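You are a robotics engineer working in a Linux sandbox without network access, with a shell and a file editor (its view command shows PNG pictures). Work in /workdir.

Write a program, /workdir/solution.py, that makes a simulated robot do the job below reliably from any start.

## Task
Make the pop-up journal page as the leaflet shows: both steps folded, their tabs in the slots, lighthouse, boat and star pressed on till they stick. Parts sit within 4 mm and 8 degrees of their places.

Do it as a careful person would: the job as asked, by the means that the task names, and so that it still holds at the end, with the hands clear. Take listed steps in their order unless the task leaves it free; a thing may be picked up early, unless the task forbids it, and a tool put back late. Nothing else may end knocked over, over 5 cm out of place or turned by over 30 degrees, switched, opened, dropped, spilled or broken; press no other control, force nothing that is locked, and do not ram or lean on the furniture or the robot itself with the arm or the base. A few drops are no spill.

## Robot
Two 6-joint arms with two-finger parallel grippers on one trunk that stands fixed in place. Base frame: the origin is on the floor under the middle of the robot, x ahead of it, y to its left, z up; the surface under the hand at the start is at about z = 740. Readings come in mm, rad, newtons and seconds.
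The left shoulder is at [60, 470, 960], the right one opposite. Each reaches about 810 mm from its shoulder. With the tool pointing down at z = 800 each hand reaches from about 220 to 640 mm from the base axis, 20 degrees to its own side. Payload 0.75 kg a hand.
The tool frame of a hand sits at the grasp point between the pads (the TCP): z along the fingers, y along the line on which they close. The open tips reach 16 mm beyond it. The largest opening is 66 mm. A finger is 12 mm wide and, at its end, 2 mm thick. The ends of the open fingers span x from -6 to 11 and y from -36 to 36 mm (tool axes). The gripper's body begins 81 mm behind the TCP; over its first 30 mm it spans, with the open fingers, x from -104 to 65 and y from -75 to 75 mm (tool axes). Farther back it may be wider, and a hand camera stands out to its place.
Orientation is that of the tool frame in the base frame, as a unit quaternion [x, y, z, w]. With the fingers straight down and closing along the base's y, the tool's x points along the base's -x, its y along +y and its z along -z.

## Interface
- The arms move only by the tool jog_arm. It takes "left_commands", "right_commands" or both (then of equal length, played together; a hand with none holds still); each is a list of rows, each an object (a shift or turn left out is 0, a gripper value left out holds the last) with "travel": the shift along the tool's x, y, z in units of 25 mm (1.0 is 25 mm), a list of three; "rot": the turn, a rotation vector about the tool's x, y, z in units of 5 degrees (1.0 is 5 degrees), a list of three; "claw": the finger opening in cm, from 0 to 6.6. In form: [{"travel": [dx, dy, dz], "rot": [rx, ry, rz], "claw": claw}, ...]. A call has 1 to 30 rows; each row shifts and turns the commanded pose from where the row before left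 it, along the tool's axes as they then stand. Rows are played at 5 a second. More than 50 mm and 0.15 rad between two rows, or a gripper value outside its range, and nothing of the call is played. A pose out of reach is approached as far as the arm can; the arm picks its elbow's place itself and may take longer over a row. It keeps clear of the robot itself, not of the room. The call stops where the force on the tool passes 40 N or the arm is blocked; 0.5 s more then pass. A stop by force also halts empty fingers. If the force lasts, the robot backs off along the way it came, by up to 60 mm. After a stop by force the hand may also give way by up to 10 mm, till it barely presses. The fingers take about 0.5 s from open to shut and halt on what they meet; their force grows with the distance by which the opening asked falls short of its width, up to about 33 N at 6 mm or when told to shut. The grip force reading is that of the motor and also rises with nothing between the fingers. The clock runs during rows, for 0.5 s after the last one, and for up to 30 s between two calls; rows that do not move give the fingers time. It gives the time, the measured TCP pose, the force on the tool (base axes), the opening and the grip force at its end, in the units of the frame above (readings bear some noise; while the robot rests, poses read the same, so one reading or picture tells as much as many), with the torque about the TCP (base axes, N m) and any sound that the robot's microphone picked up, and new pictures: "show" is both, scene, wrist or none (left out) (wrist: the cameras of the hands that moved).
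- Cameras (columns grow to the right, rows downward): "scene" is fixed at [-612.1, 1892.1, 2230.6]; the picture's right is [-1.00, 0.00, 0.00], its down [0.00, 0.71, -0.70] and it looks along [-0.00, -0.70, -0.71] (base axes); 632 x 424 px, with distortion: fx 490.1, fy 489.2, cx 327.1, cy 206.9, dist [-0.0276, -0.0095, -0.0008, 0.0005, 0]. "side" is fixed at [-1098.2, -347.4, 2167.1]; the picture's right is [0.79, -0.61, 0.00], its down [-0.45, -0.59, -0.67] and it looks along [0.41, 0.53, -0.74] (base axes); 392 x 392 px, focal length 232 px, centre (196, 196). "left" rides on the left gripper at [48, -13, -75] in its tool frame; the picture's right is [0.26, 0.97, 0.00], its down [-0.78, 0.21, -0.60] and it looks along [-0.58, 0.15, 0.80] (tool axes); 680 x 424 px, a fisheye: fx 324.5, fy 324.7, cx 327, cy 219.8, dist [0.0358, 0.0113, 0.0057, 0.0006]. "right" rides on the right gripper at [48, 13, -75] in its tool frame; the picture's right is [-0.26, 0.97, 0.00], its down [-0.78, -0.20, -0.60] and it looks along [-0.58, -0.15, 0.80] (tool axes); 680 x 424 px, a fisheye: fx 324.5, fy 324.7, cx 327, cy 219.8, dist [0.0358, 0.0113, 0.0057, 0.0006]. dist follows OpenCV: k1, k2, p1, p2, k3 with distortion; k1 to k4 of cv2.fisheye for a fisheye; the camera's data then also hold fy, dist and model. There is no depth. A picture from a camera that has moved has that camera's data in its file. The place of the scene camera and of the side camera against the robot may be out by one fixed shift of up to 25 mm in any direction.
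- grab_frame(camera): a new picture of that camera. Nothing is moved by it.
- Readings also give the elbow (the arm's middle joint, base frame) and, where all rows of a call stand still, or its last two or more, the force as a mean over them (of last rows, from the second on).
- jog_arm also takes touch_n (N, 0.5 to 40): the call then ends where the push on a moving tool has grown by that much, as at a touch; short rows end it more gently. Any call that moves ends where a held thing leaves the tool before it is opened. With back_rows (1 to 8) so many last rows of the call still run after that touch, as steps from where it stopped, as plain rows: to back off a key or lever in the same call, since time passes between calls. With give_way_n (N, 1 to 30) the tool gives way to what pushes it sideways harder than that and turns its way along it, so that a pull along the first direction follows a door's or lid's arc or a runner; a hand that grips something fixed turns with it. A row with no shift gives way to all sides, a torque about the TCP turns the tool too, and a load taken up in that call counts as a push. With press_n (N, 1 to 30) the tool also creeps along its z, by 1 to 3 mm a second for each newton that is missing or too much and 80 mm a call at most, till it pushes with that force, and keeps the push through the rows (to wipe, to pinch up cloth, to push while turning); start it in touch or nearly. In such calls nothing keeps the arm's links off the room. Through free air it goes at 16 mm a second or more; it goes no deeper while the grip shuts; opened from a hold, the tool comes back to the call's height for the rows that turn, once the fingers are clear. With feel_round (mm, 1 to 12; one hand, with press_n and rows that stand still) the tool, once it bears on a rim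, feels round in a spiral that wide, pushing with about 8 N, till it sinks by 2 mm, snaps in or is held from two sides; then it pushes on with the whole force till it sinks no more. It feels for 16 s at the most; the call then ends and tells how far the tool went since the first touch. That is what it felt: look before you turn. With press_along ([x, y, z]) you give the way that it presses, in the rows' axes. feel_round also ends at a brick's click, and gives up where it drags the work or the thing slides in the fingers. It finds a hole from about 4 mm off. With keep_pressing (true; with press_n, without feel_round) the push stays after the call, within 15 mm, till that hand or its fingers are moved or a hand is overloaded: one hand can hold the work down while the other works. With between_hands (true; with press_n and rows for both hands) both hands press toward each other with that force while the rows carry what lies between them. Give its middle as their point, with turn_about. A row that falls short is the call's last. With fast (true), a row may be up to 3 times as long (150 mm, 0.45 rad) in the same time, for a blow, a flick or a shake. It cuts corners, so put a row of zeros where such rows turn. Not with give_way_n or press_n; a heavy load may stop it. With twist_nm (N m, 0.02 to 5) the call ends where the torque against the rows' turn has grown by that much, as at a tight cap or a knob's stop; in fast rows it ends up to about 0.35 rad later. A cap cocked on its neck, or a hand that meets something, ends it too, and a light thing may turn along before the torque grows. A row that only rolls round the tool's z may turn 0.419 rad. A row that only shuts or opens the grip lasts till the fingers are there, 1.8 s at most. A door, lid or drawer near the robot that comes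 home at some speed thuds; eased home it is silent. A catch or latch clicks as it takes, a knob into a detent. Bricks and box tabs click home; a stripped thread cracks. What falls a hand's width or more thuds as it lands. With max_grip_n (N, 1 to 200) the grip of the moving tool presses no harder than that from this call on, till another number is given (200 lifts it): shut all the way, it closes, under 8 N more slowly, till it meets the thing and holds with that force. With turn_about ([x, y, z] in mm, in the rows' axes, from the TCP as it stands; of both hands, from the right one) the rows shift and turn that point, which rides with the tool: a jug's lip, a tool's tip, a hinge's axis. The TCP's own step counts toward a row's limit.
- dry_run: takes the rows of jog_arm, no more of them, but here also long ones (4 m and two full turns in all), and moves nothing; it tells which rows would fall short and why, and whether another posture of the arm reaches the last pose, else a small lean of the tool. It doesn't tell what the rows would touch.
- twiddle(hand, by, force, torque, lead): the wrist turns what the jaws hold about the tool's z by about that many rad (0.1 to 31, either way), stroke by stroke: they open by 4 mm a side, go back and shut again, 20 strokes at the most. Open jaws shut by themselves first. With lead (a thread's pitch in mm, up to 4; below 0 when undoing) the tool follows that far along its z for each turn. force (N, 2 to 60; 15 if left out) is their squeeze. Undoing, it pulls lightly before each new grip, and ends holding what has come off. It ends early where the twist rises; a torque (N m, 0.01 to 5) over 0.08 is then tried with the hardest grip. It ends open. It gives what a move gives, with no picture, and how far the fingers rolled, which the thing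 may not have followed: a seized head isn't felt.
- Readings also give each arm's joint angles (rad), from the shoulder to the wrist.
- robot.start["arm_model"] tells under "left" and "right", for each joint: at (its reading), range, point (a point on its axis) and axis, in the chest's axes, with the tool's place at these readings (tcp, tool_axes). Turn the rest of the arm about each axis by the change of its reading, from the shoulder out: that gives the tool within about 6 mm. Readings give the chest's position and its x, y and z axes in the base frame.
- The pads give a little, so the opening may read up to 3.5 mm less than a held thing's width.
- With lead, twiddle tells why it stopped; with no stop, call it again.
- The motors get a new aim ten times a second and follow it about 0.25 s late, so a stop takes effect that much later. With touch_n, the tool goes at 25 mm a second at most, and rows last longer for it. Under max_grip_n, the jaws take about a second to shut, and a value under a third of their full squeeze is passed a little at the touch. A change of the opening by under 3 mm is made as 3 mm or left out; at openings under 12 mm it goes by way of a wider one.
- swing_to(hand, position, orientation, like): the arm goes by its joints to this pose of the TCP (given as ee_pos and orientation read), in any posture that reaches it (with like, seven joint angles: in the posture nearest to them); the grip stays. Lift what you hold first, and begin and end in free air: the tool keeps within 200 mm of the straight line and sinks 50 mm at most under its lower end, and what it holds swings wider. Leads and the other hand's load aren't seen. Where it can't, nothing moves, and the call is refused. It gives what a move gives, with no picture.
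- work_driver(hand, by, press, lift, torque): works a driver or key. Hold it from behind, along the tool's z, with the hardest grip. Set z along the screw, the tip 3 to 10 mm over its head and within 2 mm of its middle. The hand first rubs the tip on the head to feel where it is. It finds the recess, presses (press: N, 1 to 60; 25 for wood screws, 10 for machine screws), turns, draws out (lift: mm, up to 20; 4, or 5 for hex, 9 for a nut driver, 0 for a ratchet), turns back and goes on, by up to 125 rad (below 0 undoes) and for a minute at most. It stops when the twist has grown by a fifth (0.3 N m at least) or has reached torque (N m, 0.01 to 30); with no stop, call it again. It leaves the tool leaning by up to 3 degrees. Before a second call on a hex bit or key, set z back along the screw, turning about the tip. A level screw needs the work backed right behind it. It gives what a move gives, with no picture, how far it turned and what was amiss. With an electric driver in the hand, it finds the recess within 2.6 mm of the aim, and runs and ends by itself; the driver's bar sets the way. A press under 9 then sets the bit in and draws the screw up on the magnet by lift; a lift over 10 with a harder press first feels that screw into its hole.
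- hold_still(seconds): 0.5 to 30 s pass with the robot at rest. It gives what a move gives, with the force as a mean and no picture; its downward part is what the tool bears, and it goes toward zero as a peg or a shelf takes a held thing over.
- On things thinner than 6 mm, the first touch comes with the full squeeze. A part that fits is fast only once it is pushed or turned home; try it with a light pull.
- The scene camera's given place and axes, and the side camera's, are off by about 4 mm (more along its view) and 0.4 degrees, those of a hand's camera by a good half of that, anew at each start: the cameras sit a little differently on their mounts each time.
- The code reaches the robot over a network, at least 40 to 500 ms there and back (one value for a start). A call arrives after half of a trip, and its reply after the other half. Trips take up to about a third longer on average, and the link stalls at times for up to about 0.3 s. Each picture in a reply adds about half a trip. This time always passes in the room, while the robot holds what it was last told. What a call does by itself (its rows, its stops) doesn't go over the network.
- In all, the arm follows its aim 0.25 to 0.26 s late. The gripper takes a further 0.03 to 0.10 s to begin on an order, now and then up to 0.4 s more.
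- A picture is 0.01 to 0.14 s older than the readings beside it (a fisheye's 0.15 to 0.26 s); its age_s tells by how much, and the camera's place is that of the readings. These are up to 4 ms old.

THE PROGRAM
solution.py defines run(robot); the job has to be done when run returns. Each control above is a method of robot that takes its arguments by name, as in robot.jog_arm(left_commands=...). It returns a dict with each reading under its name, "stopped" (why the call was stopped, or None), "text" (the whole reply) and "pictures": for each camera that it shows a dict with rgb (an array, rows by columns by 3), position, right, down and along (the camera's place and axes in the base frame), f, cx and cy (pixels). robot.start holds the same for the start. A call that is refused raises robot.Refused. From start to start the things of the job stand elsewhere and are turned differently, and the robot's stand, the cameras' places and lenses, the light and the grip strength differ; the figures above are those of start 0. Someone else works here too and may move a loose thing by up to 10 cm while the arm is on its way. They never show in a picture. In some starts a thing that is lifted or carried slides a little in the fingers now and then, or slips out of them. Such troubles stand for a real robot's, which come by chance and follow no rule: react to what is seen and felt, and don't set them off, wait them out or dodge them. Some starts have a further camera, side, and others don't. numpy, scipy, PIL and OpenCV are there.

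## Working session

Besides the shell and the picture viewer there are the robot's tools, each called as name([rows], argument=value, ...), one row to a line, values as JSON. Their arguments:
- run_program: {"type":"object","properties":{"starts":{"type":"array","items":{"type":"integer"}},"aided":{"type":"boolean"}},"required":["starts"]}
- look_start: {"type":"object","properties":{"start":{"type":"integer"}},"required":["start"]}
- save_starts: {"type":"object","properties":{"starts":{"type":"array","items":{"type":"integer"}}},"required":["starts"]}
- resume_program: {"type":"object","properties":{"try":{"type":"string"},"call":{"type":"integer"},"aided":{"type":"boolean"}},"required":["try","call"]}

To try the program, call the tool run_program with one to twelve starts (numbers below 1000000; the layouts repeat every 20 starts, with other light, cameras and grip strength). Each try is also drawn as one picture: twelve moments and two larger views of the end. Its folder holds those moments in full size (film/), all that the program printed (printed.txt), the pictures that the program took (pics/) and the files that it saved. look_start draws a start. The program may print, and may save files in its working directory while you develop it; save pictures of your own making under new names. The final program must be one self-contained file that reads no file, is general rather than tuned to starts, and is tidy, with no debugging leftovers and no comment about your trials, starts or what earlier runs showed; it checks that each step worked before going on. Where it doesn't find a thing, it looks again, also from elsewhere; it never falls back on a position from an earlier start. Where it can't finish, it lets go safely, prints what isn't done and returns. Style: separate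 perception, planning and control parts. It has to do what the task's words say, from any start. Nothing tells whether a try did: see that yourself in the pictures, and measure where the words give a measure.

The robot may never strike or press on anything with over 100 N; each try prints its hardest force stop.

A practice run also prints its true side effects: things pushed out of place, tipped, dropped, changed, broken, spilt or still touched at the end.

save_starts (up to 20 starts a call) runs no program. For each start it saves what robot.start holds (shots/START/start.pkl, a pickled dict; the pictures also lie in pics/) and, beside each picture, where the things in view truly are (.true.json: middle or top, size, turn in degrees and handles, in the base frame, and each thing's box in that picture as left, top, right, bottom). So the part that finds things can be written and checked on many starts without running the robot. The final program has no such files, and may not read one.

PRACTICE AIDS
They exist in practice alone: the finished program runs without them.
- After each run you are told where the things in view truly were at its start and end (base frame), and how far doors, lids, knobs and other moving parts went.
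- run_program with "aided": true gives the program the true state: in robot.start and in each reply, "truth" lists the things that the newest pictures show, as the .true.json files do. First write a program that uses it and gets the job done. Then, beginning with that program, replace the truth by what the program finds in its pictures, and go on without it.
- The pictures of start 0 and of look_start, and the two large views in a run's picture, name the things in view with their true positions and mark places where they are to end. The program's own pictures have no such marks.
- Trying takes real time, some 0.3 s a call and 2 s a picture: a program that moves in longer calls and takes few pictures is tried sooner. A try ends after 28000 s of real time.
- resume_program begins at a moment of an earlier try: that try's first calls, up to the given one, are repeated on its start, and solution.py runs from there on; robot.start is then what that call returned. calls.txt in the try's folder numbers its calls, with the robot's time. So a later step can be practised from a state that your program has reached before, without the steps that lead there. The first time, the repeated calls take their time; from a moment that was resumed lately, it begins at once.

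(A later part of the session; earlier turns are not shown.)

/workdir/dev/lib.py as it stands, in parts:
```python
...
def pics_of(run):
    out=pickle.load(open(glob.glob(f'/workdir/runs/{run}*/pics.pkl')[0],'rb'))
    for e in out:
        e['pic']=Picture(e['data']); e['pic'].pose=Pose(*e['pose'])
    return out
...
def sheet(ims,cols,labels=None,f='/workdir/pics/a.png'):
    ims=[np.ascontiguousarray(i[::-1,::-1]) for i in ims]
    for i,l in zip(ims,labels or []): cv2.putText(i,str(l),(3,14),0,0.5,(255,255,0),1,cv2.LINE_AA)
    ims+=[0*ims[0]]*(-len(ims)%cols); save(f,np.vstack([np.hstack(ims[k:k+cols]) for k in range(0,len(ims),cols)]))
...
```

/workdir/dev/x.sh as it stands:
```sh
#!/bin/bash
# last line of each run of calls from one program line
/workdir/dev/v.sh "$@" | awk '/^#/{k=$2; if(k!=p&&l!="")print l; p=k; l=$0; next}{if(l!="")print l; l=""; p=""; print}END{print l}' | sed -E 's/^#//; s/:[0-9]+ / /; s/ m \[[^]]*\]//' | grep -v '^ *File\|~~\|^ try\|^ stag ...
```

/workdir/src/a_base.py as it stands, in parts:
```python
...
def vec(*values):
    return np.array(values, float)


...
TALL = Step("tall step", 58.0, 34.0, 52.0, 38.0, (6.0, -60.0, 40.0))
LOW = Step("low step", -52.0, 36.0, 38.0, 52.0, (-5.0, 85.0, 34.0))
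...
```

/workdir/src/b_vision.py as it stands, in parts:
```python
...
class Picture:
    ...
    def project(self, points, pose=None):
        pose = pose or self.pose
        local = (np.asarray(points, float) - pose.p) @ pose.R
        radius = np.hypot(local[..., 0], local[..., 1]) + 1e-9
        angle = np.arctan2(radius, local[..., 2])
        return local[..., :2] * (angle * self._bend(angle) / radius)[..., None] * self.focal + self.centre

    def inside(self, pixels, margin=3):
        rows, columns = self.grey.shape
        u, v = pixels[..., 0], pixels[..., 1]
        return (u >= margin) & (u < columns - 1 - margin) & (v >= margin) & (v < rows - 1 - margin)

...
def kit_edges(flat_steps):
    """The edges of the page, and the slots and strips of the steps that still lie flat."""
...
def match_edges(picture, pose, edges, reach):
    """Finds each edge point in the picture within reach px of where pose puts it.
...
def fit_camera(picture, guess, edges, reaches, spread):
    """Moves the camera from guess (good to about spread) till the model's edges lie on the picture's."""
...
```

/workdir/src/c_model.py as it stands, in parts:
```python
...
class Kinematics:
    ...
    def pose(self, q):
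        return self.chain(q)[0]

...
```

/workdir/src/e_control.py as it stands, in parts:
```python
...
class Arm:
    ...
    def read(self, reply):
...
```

View /workdir/start0/pics/000_right.png

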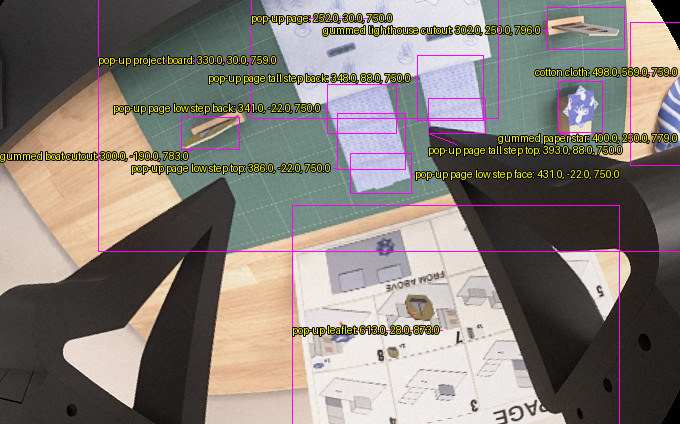

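```bash
cd /workdir && ls runs/054_start4 | head -80 && cat dev/v.sh && dev/x.sh 054_start4 | head -150
```

```text
calibrate.ck
calls.txt
crease.low.ck
crease.tall.ck
film
film.png
hold.low.ck
hold.tall.ck
last.ck
lay_star.ck
notes.txt
p005.png
p008.png
p010.png
p012.png
p016.png
p018.png
p021.png
p023.png
p028.png
p037.png
p069.png
p077.png
p098.png
p114.png
p118.png
p125.png
p158.png
p179.png
p196.png
p201.png
p212.png
p215.png
p225.png
p231.png
p249.png
p263.png
p265.png
p267.png
p277.png
p283.png
p300.png
p314.png
p319.png
p321.png
p339.png
p363.png
p368.png
parkL.ck
parkR.ck
pics
pics.pkl
place_cutout.boat.ck
place_cutout.lh.ck
press_cutout.boat.ck
press_cutout.lh.ck
press_star.ck
printed.txt
push_over.low.ck
push_over.tall.ck
raise_strip.low.ck
raise_strip.tall.ck
room.ck
room1.ck
solution.py
take_star.ck
tuck_in.low.ck
tuck_in.tall.ck
unhold.low.ck
unhold.tall.ck
view.low.ck
view.tall.ck
#!/bin/bash
# compact view of notes: dev/v.sh RUNDIR_PREFIX [from-regex] [to-regex]
d=$(ls -d /workdir/runs/$1* | head -1)
sed -n "/${2:-#}/,/${3:-ZZZ}/p" $d/notes.txt | grep -v '^checkpoint\|page moved' | sed -E 's/ w ([0-9]+)\.[0-9]/ w\1/; s/raise_strip/raise/; s/_cutout//; s/feel_for_end/feel/' | cut -c1-150
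3 calibrate l [32 330 252] w66 pg252,30,0
4 survey r [61 -18 202] w66 pg252,30,0
5 survey r [61 -18 202] w66 pg252,30,0
6 calibrate r [20 -60 120] w66 pg252,30,0
8 calibrate r [20 -60 120] w66 pg252,30,0
9 calibrate r [100 -90 99] w66 pg252,30,0
10 calibrate r [100 -90 99] w66 pg252,30,0
11 calibrate r [172 -79 62] w66 pg252,30,0
12 calibrate r [172 -79 62] w66 pg252,30,0
14 calibrate r [29 -331 250] w66 pg252,30,0
15 survey l [59 18 201] w66 pg252,30,0
16 survey l [59 18 201] w66 pg252,30,0
17 calibrate l [21 60 120] w66 pg252,30,0
18 calibrate l [21 60 120] w66 pg252,30,0
19 calibrate l [99 90 100] w66 pg252,30,0
21 calibrate l [99 90 100] w66 pg252,30,0
22 calibrate l [172 81 61] w66 pg252,30,0
23 calibrate l [172 81 61] w66 pg252,30,0
25 calibrate l [30 330 250] w66 pg252,30,0
27 hold r [2 -57 71] w66 pg252,30,0 [0 0 0] tab [213 -0.7]
28 hold r [2 -57 71] w66 pg252,30,0 [0 0 0] tab [213 -0.7]
29 hold r [1 -59 70] w0 pg252,30,0 [0 0 0] tab [213 -0.7]
30 hold r [4 -55 12] w0 pg252,30,0 [0 0 0] tab [213 -0.7]
31 hold r [5 -57 11] w0 pg252,30,0 [0 0 0] tab [213 -0.7]
32 hold r [7 -55 4] w0 pg252,30,0 [0 0 0] tab [213 -0.7]
33 hold r [7 -54 3] w0 pg252,30,0 [0 0 0] tab [213 -0.7]
35 raise l [150 70 77] w66 pg252,30,0 [0 0 0] tab [213 -0.7]
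37 raise l [149 70 76] w66 pg252,30,0 [0 0 0] tab [213 -0.7]
38 bend_up l [184 73 10] w66 pg252,30,0 [0 0 0] tab [213 -0.7]
39 feel l [183 74 5] w65 pg252,30,0 [0 0 0] tab [213 -0.7]
40 feel l [178 76 4] w66 pg252,31,0 [0 0 0] tab [213 -0.9]
41 bend_up l [178 76 5] w66 pg252,31,0 [0 0 0] tab [213 0.3]
42 bend_up l [177 76 11] w66 pg252,31,0 [2 2 0] tab [212.8 6.7]
43 bend_up l [184 74 9] w66 pg252,31,0 [0 1 0] tab [212.9 2.6]
44 feel l [187 73 4] w66 pg252,31,0 [0 1 0] tab [212.9 2.6]
45 feel l [177 75 4] w66 pg252,31,0 [0 1 0] tab [212.9 2.6]
46 bend_up l [178 75 5] w66 pg252,31,0 [1 1 0] tab [212.9 3.1]
47 bend_up l [173 76 33] w66 pg252,31,0 [6 9 6] tab [208.3 31.7]
48 bend_up l [142 72 81] w66 pg252,31,0 [10 39 11] tab [173.8 81.6]
49 bend_up l [185 74 62] w66 pg252,31,0 [0 14 0] tab [210.2 21.5]
50 raise l [190 70 12] w66 pg252,31,0 [0 14 0] tab [210.2 21.5]
51 raise l [110 70 76] w66 pg252,31,0 [12 60 6] tab [143.3 98.1]
52 raise l [113 74 73] w16 pg253,31,0 [14 74 6] tab [116.7 102.9]
53 raise l [115 74 73] w0 pg253,31,0 [14 79 8] tab [108.8 101.5]
54 raise l [115 74 73] w0 pg253,31,0 [14 79 8] tab [108.6 101.5]
59 crease l [87 76 91] w0 pg252,32,1 [42 58 24] tab [71.3 115.2]
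60 crease l [87 73 93] w49 pg252,32,1 [32 56 24] tab [96.3 113.9]
61 crease l [62 75 124] w49 pg252,32,1 [32 56 24] tab [96.3 113.9]
62 push_over l [134 68 136] w0 pg252,32,1 [32 56 24] tab [96.3 113.9]
63 push_over l [134 69 23] w0 pg252,32,1 [32 59 24] tab [91.6 112.8]
64 push_over l [72 68 42] w0 pg252,32,1 [94 57 24] tab [-20 74]
65 push_over l [119 67 38] w0 pg252,32,1 [45 56 24] tab [69.5 116.6]
66 push_over l [128 67 138] w66 pg252,32,1 [45 56 24] tab [69.9 116.7]
69 push_over l [50 133 84] w66 pg252,32,1 [45 56 24] tab [69.9 116.7]
70 push_over l [137 68 136] w0 pg252,32,1 [45 56 24] tab [69.9 116.7]
71 push_over l [135 68 24] w0 pg252,32,1 [43 56 27] tab [70.1 114.5]
72 push_over l [43 68 32] w0 pg252,32,1 [134 53 28] tab [-47.2 0.8]
73 push_over l [119 67 37] w0 pg252,32,1 [70 52 28] tab [22.7 107.4]
74 push_over l [128 67 137] w66 pg252,32,1 [70 52 28] tab [22.8 107.5]
77 push_over l [49 134 85] w66 pg252,32,1 [70 52 28] tab [22.8 107.5]
80 tuck_in l [66 68 116] w66 pg252,32,1 [70 52 28] tab [22.8 107.5]
87 tuck_in l [37 69 15] w66 pg252,32,1 [96 97 40] tab [-4.8 0.5]
90 tuck_in l [51 70 29] w40 pg252,32,1 [90 84 94] tab [30.6 2.1]
91 tuck_in l [51 70 19] w40 pg252,32,1 [91 88 91] tab [31.4 -1.2] click
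92 tuck_in l [51 69 18] w40 pg252,32,1 [91 88 91] tab [31.4 -1.2]
93 tuck_in l [51 69 18] w66 pg252,32,1 [91 88 91] tab [31.4 -1.2]
94 tuck_in l [51 69 108] w66 pg252,32,1 [91 88 91] tab [31.4 -1.2]
98 l [49 134 84] w66 pg252,32,1 [91 88 91] tab [31.4 -1.2]
99 unhold r [9 -52 4] w0 pg252,32,1 [91 88 91] tab [31.4 -1.2]
100 unhold r [4 -58 15] w0 pg252,32,1 [91 88 91] tab [31.4 -1.2]
102 r [30 -330 249] w66 pg252,32,1
105 draw_page l [51 44 59] w60 pg252,32,1
106 draw_page l [50 44 20] w60 pg252,32,1
107 draw_page l [49 44 18] w38 pg250,31,1
108 draw_page l [49 44 18] w38 pg250,32,1
109 draw_page l [60 43 22] w38 pg262,30,2
110 draw_page l [60 42 22] w38 pg262,30,2
111 draw_page l [60 43 21] w60 pg262,30,2
112 draw_page l [61 44 91] w60 pg262,30,2
113 draw_page l [50 133 85] w66 pg262,30,2
114 draw_page l [50 133 85] w66 pg262,30,2
117 hold l [-6 81 72] w66 pg262,30,2 [0 0 0] tab [199 -0.7]
118 hold l [-6 81 72] w66 pg262,30,2 [0 0 0] tab [199 -0.7]
119 hold l [-7 81 71] w0 pg262,30,2 [0 0 0] tab [199 -0.7]
120 hold l [-5 80 10] w0 pg262,30,2 [0 0 0] tab [199 -0.7]
121 hold l [-5 80 4] w0 pg262,30,2 [0 0 0] tab [199 -0.7]
122 hold l [-5 80 3] w0 pg262,30,2 [0 0 0] tab [199 -0.7]
124 raise r [136 -66 79] w66 pg263,29,2 [0 0 0] tab [199 -0.7]
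125 raise r [136 -66 78] w66 pg263,29,2 [0 0 0] tab [199 -0.7]
126 bend_up r [171 -69 10] w66 pg263,29,2 [0 0 0] tab [199 -0.7]
127 feel r [170 -70 4] w65 pg263,29,2 [0 0 0] tab [199 -0.7]
128 feel r [163 -71 4] w66 pg263,29,2 [0 0 0] tab [199 -0.8]
129 bend_up r [163 -71 4] w66 pg263,29,2 [0 0 0] tab [199 -0.8]
130 bend_up r [163 -72 9] w66 pg262,29,2 [0 3 0] tab [198.9 4.3]
131 bend_up r [170 -71 8] w66 pg262,29,2 [0 1 0] tab [199 0.8]
132 feel r [172 -70 4] w66 pg263,29,2 [0 1 0] tab [199 0.8]
133 feel r [163 -72 4] w66 pg263,29,1 [0 1 0] tab [199 0.8]
134 bend_up r [163 -71 6] w66 pg262,29,1 [0 2 0] tab [198.9 2.7]
135 bend_up r [158 -72 28] w66 pg262,29,1 [0 14 6] tab [194.9 25.8]
136 bend_up r [130 -68 75] w66 pg262,29,1 [2 47 7] tab [163.6 72.2]
137 bend_up r [171 -70 61] w66 pg262,29,1 [2 19 0] tab [192.5 34.2]
138 raise r [175 -66 11] w66 pg262,29,1 [2 17 0] tab [193.7 31 ]
139 raise r [97 -67 74] w66 pg262,29,1 [5 69 4] tab [130.4 90.4]
140 raise r [101 -68 71] w16 pg262,29,1 [5 84 4] tab [106.9 93.4]
141 raise r [101 -68 71] w0 pg262,29,1 [5 87 8] tab [98.5 92.8]
142 raise r [101 -68 71] w0 pg262,29,1 [5 87 8] tab [98.3 92.8]
147 crease r [80 -68 84] w0 pg263,28,1 [32 70 22] tab [68.9 102.1]
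148 crease r [81 -67 88] w49 pg263,28,1 [32 58 26] tab [84.5 106.2]
149 crease r [57 -68 117] w49 pg263,28,1 [32 58 26] tab [84.5 106.2]
150 push_over r [118 -62 129] w0 pg263,28,1 [32 58 26] tab [84.5 106.2]
151 push_over r [116 -62 17] w0 pg263,28,1 [32 69 27] tab [68.4 101.2]
152 push_over r [78 -63 34] w0 pg263,28,1 [81 59 27] tab [-2.6 78 ]
153 push_over r [115 -61 27] w0 pg263,28,1 [82 59 27] tab [-3.5 77.2]
154 push_over r [124 -61 127] w66 pg263,28,1 [82 59 27] tab [-3.5 77.2]
158 push_over r [50 -127 85] w66 pg263,28,1 [82 59 27] tab [-3.5 77.2]
161 tuck_in r [52 -62 85] w66 pg263,28,1 [82 59 27] tab [-3.5 77.2]
168 tuck_in r [42 -63 15] w66 pg263,28,1 [83 104 43] tab [-1.7 0.5]
171 tuck_in r [44 -64 22] w54 pg263,28,1 [88 89 89] tab [16.6 0.1]
172 tuck_in r [44 -63 12] w54 pg263,28,1 [88 91 88] tab [17.3 -1.1] click
173 tuck_in r [44 -63 10] w54 pg263,28,1 [88 91 88] tab [17.3 -1.1]
174 tuck_in r [44 -62 10] w65 pg263,28,1 [88 91 88] tab [17.3 -1.1]
175 tuck_in r [46 -64 98] w65 pg264,28,1 [88 91 88] tab [17.3 -1.1]
179 r [49 -127 84] w65 pg264,28,1 [88 91 88] tab [17.3 -1.1]
180 unhold l [-2 78 4] w0 pg264,28,1 [88 91 88] tab [17.3 -1.1]
181 unhold l [-6 83 16] w0 pg264,28,1 [88 91 88] tab [17.3 -1.1]
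183 l [28 330 254] w66 pg264,28,1
186 draw_page r [42 -36 46] w65 pg264,28,1
187 draw_page r [46 -37 46] w65 pg264,28,1
188 draw_page r [43 -38 14] w65 pg264,28,1
189 draw_page r [43 -39 12] w52 pg262,29,0
190 draw_page r [43 -39 12] w52 pg262,29,0
191 draw_page r [78 -39 17] w52 pg297,30,0
192 draw_page r [78 -38 17] w52 pg298,30,0
193 draw_page r [78 -37 16] w66 pg298,30,0
194 draw_page r [78 -40 85] w66 pg298,30,0
195 draw_page r [51 -129 84] w66 pg298,30,0
196 draw_page r [51 -129 84] w66 pg298,30,0
198 r [28 -329 252] w66 pg298,30,0
200 find l [-60 219 102] w66 pg298,30,0 [2.9 220 -1.6] yaw 0.0 tilt 85 [90 88 92]
201 find l [-60 219 102] w66 pg298,30,0 [2.9 220 -1.6] yaw 0.0 tilt 85 [90 88 92]
SEE cutout [7.2 216.4 0 ] 1.4 sh 0.9 err [4.3 -3.6 1.7] 1.4
204 take l [7 218 107] w30 pg298,30,0 [2.9 220 -1.6] yaw 0.0 tilt 85 [90 88 92]
205 take l [8 217 70] w30 pg298,30,0 [2.9 220 -1.6] yaw 0.0 tilt 85 [90 88 92]
206 take l [9 217 73] w30 pg298,30,0 [2.9 220 -1.6] yaw 0.0 tilt 85 [90 88 92]
207 take l [7 215 73] w1 pg298,30,0 [2.5 220 -1.7] yaw 1.0 tilt 87 [90 88 92]
208 take l [7 215 73] w1 pg298,30,0 [2.5 219 -1.7] yaw 1.0 tilt 87 [90 88 92]
209 take l [7 214 97] w1 pg298,30,0 [7 218 22.2] yaw 1.0 tilt 90 [90 88 92]
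211 place l [21 59 132] w1 pg298,30,0 [14.7 62 56.3] yaw 0.0 tilt 86 [90 88 92]
212 place l [21 58 132] w1 pg298,30,0 [14.7 62 56.3] yaw 0.0 tilt 86 [90 88 92]
213 aim l [26 59 78] w1 pg298,30,0 [19.7 60 2.3] yaw 0.0 tilt 86 [90 88 92]
```

```bash
cd /workdir && for s in 1 3 4 6; do echo "== $s"; grep 'tuck_in' runs/054_start$s/notes.txt | grep -v checkpoint | sed -E 's/ pg[-0-9,]+//; s/tuck_in:[0-9]+ //' | cut -c1-120 | awk 'NR>=4' | grep -v '\[.* 1[01][0-9]\] m' ; done 2>&1 | head -130
```

```text
== 1
#80 l [64 68 67] m [0.1 -0.2 0.2] w 65.7 [66 79 44] tab [8.3 61 ]
#81 l [63 68 52] m [-0.2 0.3 -0.3] w 65.7 [64 91 50] tab [9.9 39 ]
#82 l [62 68 42] m [0.1 0.2 0.3] w 65.7 [67 98 50] tab [10.4 25.3]
#83 l [46 69 35] m [0.3 1.3 0.9] w 65.7 [81 91 50] tab [1.1 20.4]
#84 l [41 69 28] m [0.5 0.6 -0 ] w 65.7 [87 90 50] tab [-1.8 14.8]
#85 l [38 69 21] m [-0.2 0.9 -0.7] w 65.7 [92 90 50] tab [-3.1 8.1]
#86 l [37 69 16] m [-1.1 0.9 0.2] w 65.7 [97 90 50] tab [-3 1.9]
#88 r [5 -57 3] m [5.1 1.9 -0.2] w 0.0 [90 83 95] tab [30.1 2.5]
#89 l [50 70 30] m [0.8 1.9 -1.6] w 40.8 [91 81 96] tab [29.5 3.1]
#90 l [50 70 20] m [0.6 1.6 -0.5] w 40.8 [92 87 92] tab [31 -1.4] click
#91 l [51 68 19] m [0.2 0.1 -0.5] w 40.8 [92 87 92] tab [31 -0.9]
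#92 l [51 68 18] m [1.2 -0.1 -0.7] w 65.7 [91 87 92] tab [31 -0.9]
#158 r [53 -125 127] m [1.7 -0.5 -3.2] w 65.6 [80 59 26] tab [0.2 81.1]
#159 r [52 -61 131] m [-3 1 1.2] w 65.6 [80 59 26] tab [0.2 81.1]
#160 r [54 -61 91] m [-1 1 0.9] w 65.6 [80 59 26] tab [0.2 81.1]
#161 r [50 -61 53] m [-0.7 0.8 -0.4] w 65.6 [80 82 34] tab [-10 42.5]
#162 r [49 -61 39] m [-1.7 1 0.7] w 65.6 [80 95 37] tab [-8.2 21.4]
#163 r [49 -62 31] m [0.2 0.3 0.7] w 65.6 [80 102 37] tab [-5.9 11.5]
#164 r [46 -62 26] m [0.1 0.4 0.9] w 65.6 [80 104 37] tab [-4.6 7.7]
#165 r [44 -62 22] m [4.3 -0.4 1.3] w 65.9 [80 105 39] tab [-3.3 4.8]
#166 r [43 -63 18] m [5.1 -1.1 2 ] w 65.9 [81 106 40] tab [-2.1 1.2]
#167 r [42 -62 16] m [4.4 -0.4 4.2] w 66.0 [81 106 41] tab [-1.8 0.6]
#168 r [42 -63 22] m [-0.4 -0.7 -1.2] w 58.0 [89 91 74] tab [7.5 0.2]
#169 r [45 -62 20] m [2.5 0.3 8.2] w 58.1 [84 95 74] tab [10.4 0.2]
#170 r [45 -61 19] m [1.7 1.3 8.1] w 58.4 [84 96 73] tab [10.6 0.2]
#171 r [45 -60 18] m [1.1 1.9 8.4] w 58.5 [83 96 73] tab [10.6 0.2]
#172 r [45 -60 18] m [0.3 2.3 8.9] w 58.5 [83 96 73] tab [10.8 0.1]
#173 r [45 -59 17] m [-0.4 2.5 9.4] w 58.6 [83 96 73] tab [11 0.1]
#175 l [2 79 3] m [5 -2 0.1] w 0.0 [82 97 84] tab [18.9 -1.5]
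#176 r [47 -59 8] m [0.9 3.1 1.6] w 56.2 [82 97 84] tab [18.9 -1.5]
#177 r [49 -60 7] m [2.1 2.2 0.2] w 66.0 [82 97 84] tab [18.9 -1.5]
#178 r [47 -64 96] m [0.5 -2.1 -0.8] w 66.0 [82 97 84] tab [18.9 -1.5]
== 3
#80 l [64 69 65] m [0.8 1.2 -1.6] w 65.9 [66 82 40] tab [6.3 58.7]
#81 l [63 69 52] m [0.1 0.6 0 ] w 65.9 [66 93 44] tab [6.9 39.7]
#82 l [60 68 41] m [-0.7 0.3 -0.5] w 65.9 [70 100 44] tab [6.9 24.4]
#83 l [47 69 33] m [1.2 0.7 -0.4] w 65.9 [82 95 44] tab [-0.7 17.4]
#84 l [40 70 28] m [-0.2 1.5 -0.5] w 65.9 [88 92 44] tab [-4.2 13.9]
#85 l [37 69 21] m [-0.8 1 -0.7] w 65.9 [94 92 44] tab [-5.6 6.7]
#86 l [37 69 15] m [-0.9 0.7 -0.8] w 65.9 [96 97 40] tab [-5 0.6]
#88 r [9 -55 3] m [3.8 4.5 0 ] w 0.0 [90 83 94] tab [29.6 3.1]
#89 l [52 69 30] m [3 0.8 -0.9] w 40.5 [88 85 94] tab [31.5 3.2]
#90 l [51 71 19] m [1.6 3.2 -1.2] w 40.5 [90 88 91] tab [31.1 -1 ] click
#91 l [51 69 18] m [0.8 1.1 -1.6] w 40.5 [90 88 91] tab [31.1 -1.1]
#92 l [51 69 17] m [0.7 1 -2 ] w 65.6 [90 88 91] tab [31.1 -1.1]
#161 r [50 -126 130] m [0.1 -0.4 -0.3] w 65.9 [82 59 28] tab [-3 77.5]
#162 r [52 -60 132] m [-1.7 1.7 1.7] w 65.9 [82 59 28] tab [-3 77.5]
#163 r [50 -61 85] m [-3.2 1.2 -1.8] w 65.9 [82 59 28] tab [-3 77.5]
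#164 r [49 -61 54] m [-0.3 0.7 0.6] w 65.9 [82 79 35] tab [-11.2 43.1]
#165 r [48 -62 38] m [-1.7 0.2 -0.1] w 65.9 [82 94 36] tab [-9.4 20.1]
#166 r [47 -62 30] m [0 -0.1 -0.1] w 65.9 [82 100 37] tab [-6.9 10.4]
#167 r [46 -63 25] m [-0.2 -0.7 0.5] w 65.9 [82 103 37] tab [-5.3 6.2]
#168 r [43 -63 22] m [3.3 -0.5 1.6] w 65.9 [82 103 40] tab [-4.3 5.1]
#169 r [42 -62 17] m [4.3 -0.2 1 ] w 65.9 [82 105 43] tab [-1.6 0.8]
#170 r [42 -62 15] m [3.8 0.1 3.9] w 65.9 [82 105 43] tab [-1.5 0.6]
#172 l [-3 78 3] m [2.9 -3.5 0.4] w 0.0 [89 88 89] tab [16.5 0.5]
#173 r [44 -62 22] m [1.5 -0.4 -0.5] w 54.5 [89 89 90] tab [16.7 0.4]
#174 r [44 -66 9] m [1.4 -3.8 -2.8] w 54.3 [88 91 90] tab [18.2 -1.2] click
#175 r [46 -62 10] m [2.2 -0.4 -1 ] w 57.5 [88 91 90] tab [18.2 -1.2]
#176 r [45 -62 10] m [1.7 -0.3 -0.6] w 65.9 [88 91 90] tab [18.2 -1.2]
== 4
#81 l [62 69 66] m [-0.4 0.8 -1.4] w 66.0 [69 82 36] tab [3.2 59.7]
#82 l [61 69 51] m [-0.8 0.5 -0.6] w 66.0 [68 94 41] tab [4.4 38.2]
#83 l [60 69 41] m [-0.3 0.6 -1 ] w 66.0 [71 102 41] tab [5.4 22.9]
#84 l [46 69 33] m [0.1 1.1 -0.6] w 66.0 [85 95 41] tab [-3.3 15.5]
#85 l [39 69 26] m [-0.6 1 -1.7] w 66.0 [89 94 41] tab [-4.9 12.5]
#86 l [38 69 20] m [-0.5 1.1 -1.6] w 66.0 [93 95 41] tab [-5.2 6.2]
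#87 l [37 69 15] m [-0.8 1 -0.8] w 66.0 [96 97 40] tab [-4.8 0.5]
#89 r [9 -52 3] m [4.5 4.6 0.1] w 0.0 [90 84 94] tab [30.4 1.9]
#90 l [51 70 29] m [1.5 1.7 -2.1] w 40.6 [90 84 94] tab [30.6 2.1]
#91 l [51 70 19] m [1.4 1.7 -1 ] w 40.3 [91 88 91] tab [31.4 -1.2] click
#92 l [51 69 18] m [0.5 1 -1.2] w 40.3 [91 88 91] tab [31.4 -1.2]
#93 l [51 69 18] m [0.2 1.3 -1.3] w 66.0 [91 88 91] tab [31.4 -1.2]
#159 r [54 -126 131] m [2.4 -1.2 0.9] w 66.0 [82 59 27] tab [-3.5 77.2]
#160 r [53 -61 131] m [-0.6 0.9 1.1] w 66.0 [82 59 27] tab [-3.5 77.2]
#161 r [52 -62 85] m [-1.1 0.2 -1.2] w 66.0 [82 59 27] tab [-3.5 77.2]
#162 r [48 -62 53] m [-1.1 -0.1 0.2] w 66.0 [82 79 36] tab [-11.1 42.7]
#163 r [48 -62 37] m [-1.6 -0.1 -0.8] w 66.0 [82 94 38] tab [-8.9 18.8]
#164 r [47 -62 31] m [-0 -0.4 0.1] w 66.0 [82 100 38] tab [-6.8 10.9]
#165 r [45 -62 24] m [-1.4 -0 -0.7] w 66.0 [82 103 39] tab [-4.7 5.8]
#166 r [43 -63 21] m [2.8 -1 0 ] w 66.0 [82 103 42] tab [-3.2 4 ]
#167 r [42 -63 17] m [4.1 -1.2 1.3] w 66.0 [83 104 43] tab [-2 1.3]
#168 r [42 -63 15] m [3.6 -0.6 3.9] w 66.0 [83 104 43] tab [-1.7 0.5]
#170 l [-1 78 3] m [4.6 -2.9 0.2] w 0.0 [88 89 88] tab [15.7 0.4]
#171 r [44 -64 22] m [1.9 -1.6 -1.2] w 54.7 [88 89 89] tab [16.6 0.1]
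#172 r [44 -63 12] m [1.8 -1.1 0.1] w 54.7 [88 91 88] tab [17.3 -1.1] click
#173 r [44 -63 10] m [0.9 -1.2 -0.4] w 54.7 [88 91 88] tab [17.3 -1.1]
#174 r [44 -62 10] m [1.1 -0.5 -0.5] w 65.8 [88 91 88] tab [17.3 -1.1]
#175 r [46 -64 98] m [2.3 -1.6 -2.6] w 65.8 [88 91 88] tab [17.3 -1.1]
== 6
#79 l [62 67 67] m [-0.1 -1.4 0.1] w 66.1 [68 80 38] tab [4.8 61.9]
#80 l [61 67 52] m [-0.6 -1.3 -0.3] w 66.1 [66 93 44] tab [6.3 39.9]
#81 l [61 67 42] m [1.5 -0.6 0.7] w 66.1 [67 100 45] tab [8.3 26.7]
#82 l [48 69 33] m [2.5 0.7 -1.1] w 66.1 [81 96 45] tab [0.7 17.2]
#83 l [42 69 27] m [2 1.5 -0.8] w 66.1 [86 94 44] tab [-2.4 13.5]
#84 l [41 69 23] m [2.8 1 0.8] w 66.1 [89 95 44] tab [-2.3 8.6]
#85 l [40 69 16] m [2.3 1.2 0.5] w 66.1 [94 96 44] tab [-1.5 1 ]
#86 l [52 70 30] m [3 2.2 -1.2] w 40.9 [89 83 95] tab [30.4 3.7]
#87 l [53 71 20] m [3.5 2.6 -0.6] w 40.3 [87 91 89] tab [32.2 -1 ] click
#88 l [53 70 19] m [2.9 2 -0.4] w 40.3 [87 91 89] tab [32.2 -1 ]
#89 l [54 68 20] m [3.6 0 0.5] w 66.1 [87 91 89] tab [32.2 -1 ]
#143 r [51 -127 129] m [1.4 -0.7 -0.8] w 66.1 [83 59 24] tab [-4.9 77.4]
#144 r [51 -63 130] m [-1.8 -0.8 -0.1] w 66.1 [83 59 24] tab [-4.9 77.4]
#145 r [52 -62 89] m [-0 0.4 1.8] w 66.1 [83 59 24] tab [-4.9 77.4]
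#146 r [49 -61 53] m [1 1.2 -0.4] w 66.1 [83 80 31] tab [-13.1 43 ]
#147 r [49 -61 38] m [0.2 1.4 -0.3] w 66.1 [83 94 32] tab [-11.5 20 ]
#148 r [47 -61 29] m [1 0.7 -1.2] w 66.1 [83 102 32] tab [-8.7 9.4]
#149 r [47 -61 24] m [1.2 0.8 -1.1] w 66.1 [83 106 32] tab [-6.2 3 ]
#150 r [42 -61 19] m [1.5 0.8 -1.2] w 66.1 [83 105 35] tab [-5.7 3.3]
#151 r [41 -61 16] m [3.4 0.9 -0.1] w 66.1 [83 105 38] tab [-3.5 0.5]
#152 r [42 -61 15] m [4.3 1.2 3.7] w 66.1 [81 110 33] tab [-3.5 0.7]
#153 r [39 -62 17] m [-3.1 0.3 -5.5] w 62.6 [86 99 52] tab [-0.8 0.4]
#154 r [43 -62 16] m [0 0.5 4.6] w 62.6 [80 106 47] tab [1.1 0.5]
#155 r [43 -62 16] m [-0 0.3 5.5] w 62.6 [79 107 46] tab [1.2 0.6]
#156 r [44 -62 16] m [-0.3 0.5 6.4] w 62.9 [78 108 45] tab [1.5 0.4]
#157 r [45 -61 16] m [-0.1 0.5 7 ] w 63.2 [77 110 43] tab [1.7 0.6]
#158 r [49 -61 14] m [3.6 0.8 6.2] w 64.7 [68 123 26] tab [1.9 0.8]
#160 l [-2 78 3] m [3.6 -2.9 0.3] w 0.0 [70 138 -13] tab [-0.8 0.9]
#161 r [55 -60 10] m [8.2 1.6 3.5] w 56.5 [70 139 -15] tab [-0.6 1 ]
#162 r [55 -60 10] m [7.4 1.9 3.8] w 56.5 [70 140 -17] tab [-0.4 1 ]
#163 r [55 -60 9] m [6.5 1.7 3.8] w 56.3 [71 140 -21] tab [-0.4 1.1]
#164 r [55 -60 7] m [5.6 1.7 3.6] w 56.3 [72 142 -26] tab [-0.3 0.9]
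#165 r [54 -61 6] m [5 1.4 2.6] w 65.8 [73 141 -27] tab [-0.7 1 ]
#166 r [52 -65 92] m [2.7 -3.3 -1.6] w 66.1 [73 85 -2] tab [-3.2 70.2]
```

```bash
cd /workdir && cat > /tmp/e1.py <<'EOF'
exec(open('/workdir/dev/lib.py').read())
import time
for run in ('054_start4','054_start3','054_start1','054_start6'):
    flat=[TALL,LOW]; print(run)
    for e in pics_of(run):
        w=e['where'].split(':')[0]; p=e['pic']
        edges=kit_edges(flat); pts=np.array(edges.points); al=np.array(edges.along)
        t=time.time(); fit=fit_camera(p,p.pose,edges,(10,6,4,2.5),vec(6,6,3,.02,.02,.04)); t=time.time()-t
        found,px,nr=match_edges(p,fit.pose,edges,2.5); m=np.abs(((p.project(pts,fit.pose)-px)*nr).sum(1))<.7
        ok=found&m; nx=(ok&(np.abs(al[:,0])>.7)).sum(); ny=(ok&(np.abs(al[:,1])>.7)).sum()
        cov=np.linalg.inv(fit.information+np.diag(vec(6,6,1,.005,.005,.04)**-2))
        if w not in('calibrate','survey') or run.endswith('4'): print(' ',e['n'],w[:12],e['hand'][0],nx,ny,'sd',np.sqrt(np.diag(cov))[:2].round(1),'d',(fit.pose.p-p.pose.p).round(1),round(t,2))
        if w=='raise_strip': flat=flat[1:]
EOF
python3 /tmp/e1.py
```

```text
054_start4
  5 survey r 161 60 sd [0.6 0.9] d [ 0.   0.1 -0. ] 0.01
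  8 calibrate r 156 88 sd [0.3 0.5] d [-0.  0.  0.] 0.01
  10 calibrate r 147 111 sd [0.2 0.1] d [-0.1  0.1  0.1] 0.01
  12 calibrate r 147 56 sd [0.3 0.1] d [-0.1 -0.   0.2] 0.01
  16 survey l 169 61 sd [0.6 0.9] d [-0.   0.1 -0. ] 0.01
  18 calibrate l 164 89 sd [0.3 0.5] d [ 0.   0.1 -0. ] 0.01
  21 calibrate l 144 122 sd [0.2 0.1] d [ 0. -0. -0.] 0.01
  23 calibrate l 149 59 sd [0.3 0.1] d [-0.2  0.   0.2] 0.01
  28 hold r 147 127 sd [0.1 0.2] d [-0.   0.   0.1] 0.01
  37 raise_strip l 131 58 sd [0.3 0.1] d [-0.  -0.   0.2] 0.01
  69 push_over l 98 64 sd [0.3 0.1] d [ 0.1 -0.   0.1] 0.01
  77 push_over l 99 61 sd [0.4 0.1] d [ 0.1  0.  -0.1] 0.01
  98  l 116 56 sd [0.3 0.1] d [0. 0. 0.] 0.01
  114 draw_page l 137 60 sd [0.3 0.1] d [-0.   0.   0.2] 0.01
  118 hold l 80 100 sd [0.2 0.4] d [ 0.  -0.  -0.1] 0.01
  125 raise_strip r 62 43 sd [0.3 0.2] d [-0.1  0.   0.2] 0.01
  158 push_over r 52 41 sd [0.7 0.2] d [ 0.1 -0.   0. ] 0.01
  179  r 64 40 sd [0.6 0.2] d [0.4 0.1 0.1] 0.01
  196 draw_page r 83 40 sd [0.6 0.2] d [-0. -0.  0.] 0.01
  201 find l 0 42 sd [1. 6.] d [ 0.8  0.  -0. ] 0.01
  212 place_cutout l 3 71 sd [1.1 1.7] d [ 5.9  0.3 -0.8] 0.01
  215 aim_cutout l 0 58 sd [0.9 6. ] d [ 3.2 -0.  -0.9] 0.01
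  225 hold r 32 77 sd [0.6 2.7] d [-0.  -1.4  0. ] 0.01
  231 press_cutout l 12 46 sd [1.2 3.1] d [ 1.5 -0.5  0.6] 0.01
  249 find r 0 0 sd [4.2 5.7] d [-2.1 -4.4 -0.6] 0.01
  263 place_cutout r 0 62 sd [1. 6.] d [ 6.8  0.  -0.6] 0.01
  265 aim_cutout r 4 47 sd [0.8 0.6] d [ 3.7 -0.  -0.6] 0.01
  267 aim_cutout r 0 46 sd [0.8 6. ] d [ 3.7 -0.  -0.6] 0.01
  277 hold l 35 77 sd [0.6 0.2] d [ 0.4 -0.1 -0. ] 0.01
  283 press_cutout r 8 43 sd [1.3 3. ] d [ 1.6 -0.1  0.2] 0.01
  300 find l 0 6 sd [3.3 6. ] d [-0.2 -0.  -0. ] 0.01
  314 aim_star r 41 89 sd [0.3 1.1] d [-0.  -1.8  0. ] 0.01
  319 aim_star r 39 89 sd [0.2 1.1] d [ 0.  -1.9 -0.2] 0.01
  321 lay_star r 33 89 sd [0.3 1.1] d [-0.1 -2.3 -0.3] 0.01
  339 press_star l 79 47 sd [0.3 0.6] d [ 0.  -0.2  0.1] 0.01
  363  l 69 24 sd [0.8 1.1] d [ 0.3 -0.6  0. ] 0.01
  368  r 65 19 sd [0.9 1. ] d [0.8 0.6 0.1] 0.01
054_start3
  28 hold r 113 116 sd [0.2 0.2] d [-0.   0.1  0.1] 0.01
  36 raise_strip l 101 49 sd [0.3 0.2] d [ 0.1 -0.   0.1] 0.01
  68 push_over l 86 56 sd [0.4 0.1] d [ 0.1  0.  -0.2] 0.01
  76 push_over l 86 47 sd [0.4 0.1] d [ 0.1  0.  -0.2] 0.01
  97  l 96 50 sd [0.3 0.1] d [0.  0.  0.1] 0.01
  114 draw_page l 129 48 sd [0.3 0.1] d [-0.   0.   0.1] 0.01
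  118 hold l 77 83 sd [0.2 0.4] d [ 0.1 -0.2  0.1] 0.01
  127 raise_strip r 41 41 sd [0.3 0.3] d [-0.1  0.   0.3] 0.01
  160 push_over r 51 42 sd [0.7 0.2] d [0.1 0.  0. ] 0.01
  181  r 68 40 sd [0.6 0.2] d [-0.  -0.   0.2] 0.01
  200 draw_page r 84 39 sd [0.6 0.2] d [-0.1 -0.  -0.1] 0.01
  205 find l 25 40 sd [0.9 1.3] d [ 5.1 -0.3  0.3] 0.01
  219 place_cutout l 0 55 sd [1.1 6. ] d [ 2.7 -0.  -0.7] 0.01
  223 aim_cutout l 0 38 sd [1.2 6. ] d [ 2.4 -0.   0.1] 0.01
  226 aim_cutout l 0 39 sd [1. 6.] d [ 1.5  0.  -0.3] 0.01
  229 aim_cutout l 0 40 sd [1. 6.] d [ 1.9 -0.  -0.2] 0.01
  241 hold r 58 85 sd [0.5 0.1] d [0.3 0.  0.3] 0.01
  249 press_cutout l 13 36 sd [1.2 2.7] d [ 1.2 -0.4  0.5] 0.01
  268 find r 21 48 sd [0.9 1.3] d [ 0.5 -1.1 -0.2] 0.01
  284 place_cutout r 3 62 sd [1.  1.2] d [ 4.8  1.6 -0.3] 0.01
  287 aim_cutout r 0 46 sd [0.9 2.4] d [ 2.3  0.1 -0.2] 0.01
  293 aim_cutout r 1 45 sd [0.8 2.3] d [ 4.5  1.2 -0.6] 0.01
  300 aim_cutout r 1 46 sd [0.9 2.3] d [ 3.   0.2 -0.3] 0.01
  311 hold l 28 76 sd [0.6 2.7] d [ 0.7 -1.4  0.1] 0.01
  317 press_cutout r 6 43 sd [1.2 3.1] d [ 2.3 -0.   0.3] 0.01
  335 find l 21 7 sd [1.6 1.4] d [-0.2  0.5  0.1] 0.01
  355 aim_star r 41 85 sd [0.3 1.2] d [-0.2 -1.5 -0.2] 0.01
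  359 aim_star r 40 85 sd [0.3 1.2] d [-0.1 -0.7 -0.1] 0.01
  361 lay_star r 35 84 sd [0.3 1.2] d [-0.1 -1.4 -0.2] 0.01
  371 aim_star r 38 72 sd [0.3 1.2] d [-0.  -0.9  0. ] 0.01
  374 aim_star r 37 72 sd [0.3 1.2] d [ 0.  -1.2  0.1] 0.01
  376 lay_star r 36 72 sd [0.3 1.2] d [-0.  -1.2  0. ] 0.01
  394 press_star l 75 31 sd [0.4 0.6] d [0.2 0.3 0.1] 0.01
  418  l 66 11 sd [0.8 1.2] d [ 0.3 -0.4  0. ] 0.01
  423  r 63 17 sd [0.9 1. ] d [0.9 0.8 0.3] 0.01
054_start1
  28 hold r 144 125 sd [0.1 0.2] d [0.  0.  0.2] 0.01
  36 raise_strip l 90 54 sd [0.3 0.2] d [ 0.  -0.   0.1] 0.01
  68 push_over l 102 59 sd [0.4 0.1] d [-0.  -0.   0.1] 0.01
  76 push_over l 96 50 sd [0.4 0.1] d [ 0.1 -0.  -0.1] 0.01
  97  l 117 53 sd [0.3 0.1] d [ 0.  -0.   0.1] 0.01
  113 draw_page l 132 52 sd [0.3 0.1] d [-0.2 -0.   0.2] 0.01
  117 hold l 79 100 sd [0.2 0.4] d [ 0.  -0.1 -0.1] 0.01
  124 raise_strip r 48 42 sd [0.3 0.3] d [-0.1  0.   0. ] 0.01
  157 push_over r 51 42 sd [0.7 0.3] d [0.  0.  0.1] 0.01
  182  r 69 42 sd [0.6 0.2] d [-0.1 -0.   0.1] 0.01
  202 draw_page r 85 42 sd [0.6 0.1] d [ 0.2 -0.   0.1] 0.01
  207 find l 27 0 sd [6.  1.3] d [-0.   0.8  0.1] 0.01
  219 place_cutout l 1 56 sd [1.1 1.8] d [ 4.8  0.5 -0.7] 0.01
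  221 aim_cutout l 0 41 sd [1.2 6. ] d [ 1.8 -0.   0.1] 0.01
  223 aim_cutout l 0 41 sd [1.  4.6] d [ 1.2 -2.7 -0.8] 0.01
  236 hold r 80 85 sd [0.4 0.1] d [ 0.4 -0.   0.3] 0.01
  242 press_cutout l 13 37 sd [1.3 2.7] d [ 0.7 -0.6  0.6] 0.01
  260 find r 0 0 sd [6. 6.] d [0. 0. 0.] 0.01
  271 place_cutout r 2 55 sd [1.  1.3] d [ 3.4  1.7 -0.8] 0.01
  275 aim_cutout r 1 47 sd [0.8 0.6] d [ 2.5  0.1 -0.7] 0.01
  277 aim_cutout r 3 46 sd [0.8 0.6] d [ 2.7  0.1 -0.8] 0.01
  288 hold l 29 69 sd [0.6 2.7] d [ 0.4 -1.6  0.2] 0.01
054_start6
  28 hold r 150 132 sd [0.1 0.2] d [0.  0.  0.2] 0.01
  35 raise_strip l 132 67 sd [0.3 0.1] d [-0.  -0.   0.2] 0.01
  67 push_over l 101 64 sd [0.4 0.1] d [-0.   0.   0.1] 0.01
  75 push_over l 96 54 sd [0.4 0.1] d [ 0.1  0.  -0.1] 0.01
  94  l 115 54 sd [0.4 0.1] d [0.  0.  0.3] 0.01
  102 hold l 78 95 sd [0.2 0.4] d [ 0.1 -0.2  0.1] 0.01
  109 raise_strip r 66 44 sd [0.3 0.2] d [-0.2 -0.   0.2] 0.01
  142 push_over r 51 44 sd [0.7 0.2] d [0.6 0.1 0. ] 0.01
  170  r 68 45 sd [0.6 0.2] d [0.4 0.  0. ] 0.01
```

```bash
cd /workdir && cat > /tmp/e2.py <<'EOF'
exec(open('/workdir/dev/lib.py').read())
E={e['n']:e for e in pics_of('054_start4')}
ims=[]
for n in (212,215,225,263):
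    p=E[n]['pic']; edges=kit_edges([]); pts=np.array(edges.points)
    im=p.rgb.astype(np.uint8).copy()
    found,px,nr=match_edges(p,p.pose,edges,6)
    q=p.project(pts)
    for a,b,f in zip(q,px,found):
        if p.inside(a): cv2.circle(im,tuple(map(int,a*16)),12,(255,0,0),-1,cv2.LINE_AA,4)
        if f: cv2.circle(im,tuple(map(int,b*16)),12,(255,255,0),-1,cv2.LINE_AA,4)
    m=((q-px)*nr).sum(1)[found]; print(n,m[::4].round(1))
    ims.append(im)
sheet(ims,2)
EOF
python3 /tmp/e2.py
```

```text
212 [ 0.   0.2  0.1  0.2 -0.1 -0.1  0.   0.1  0.2 -0.3 -0.1 -0.2  0.   0.   0.2  0.2  0.  -0.1]
215 [ 0.1  0.3  0.3  0.   0.2  0.   0.  -0.   0.   0.2 -0.1  0.1  0.1 -0.  -0.1]
225 [-0.  -0.1 -0.2 -0.3 -0.4 -0.4 -0.5 -0.3 -0.3 -0.2  0.   0.1 -0.2 -0.   0.1 -0.   0.1 -0.4 -0.1 -0.1 -0.  -0.1 -0.  -0.  -0.2 -0.2 -0.2 -0.4]
263 [ 0.3  0.2  0.1 -0.2 -0.1 -0.1  0.1  0.3  0.3 -0.2 -0.2  0.   0.2  0.1  0.   0.2]
```

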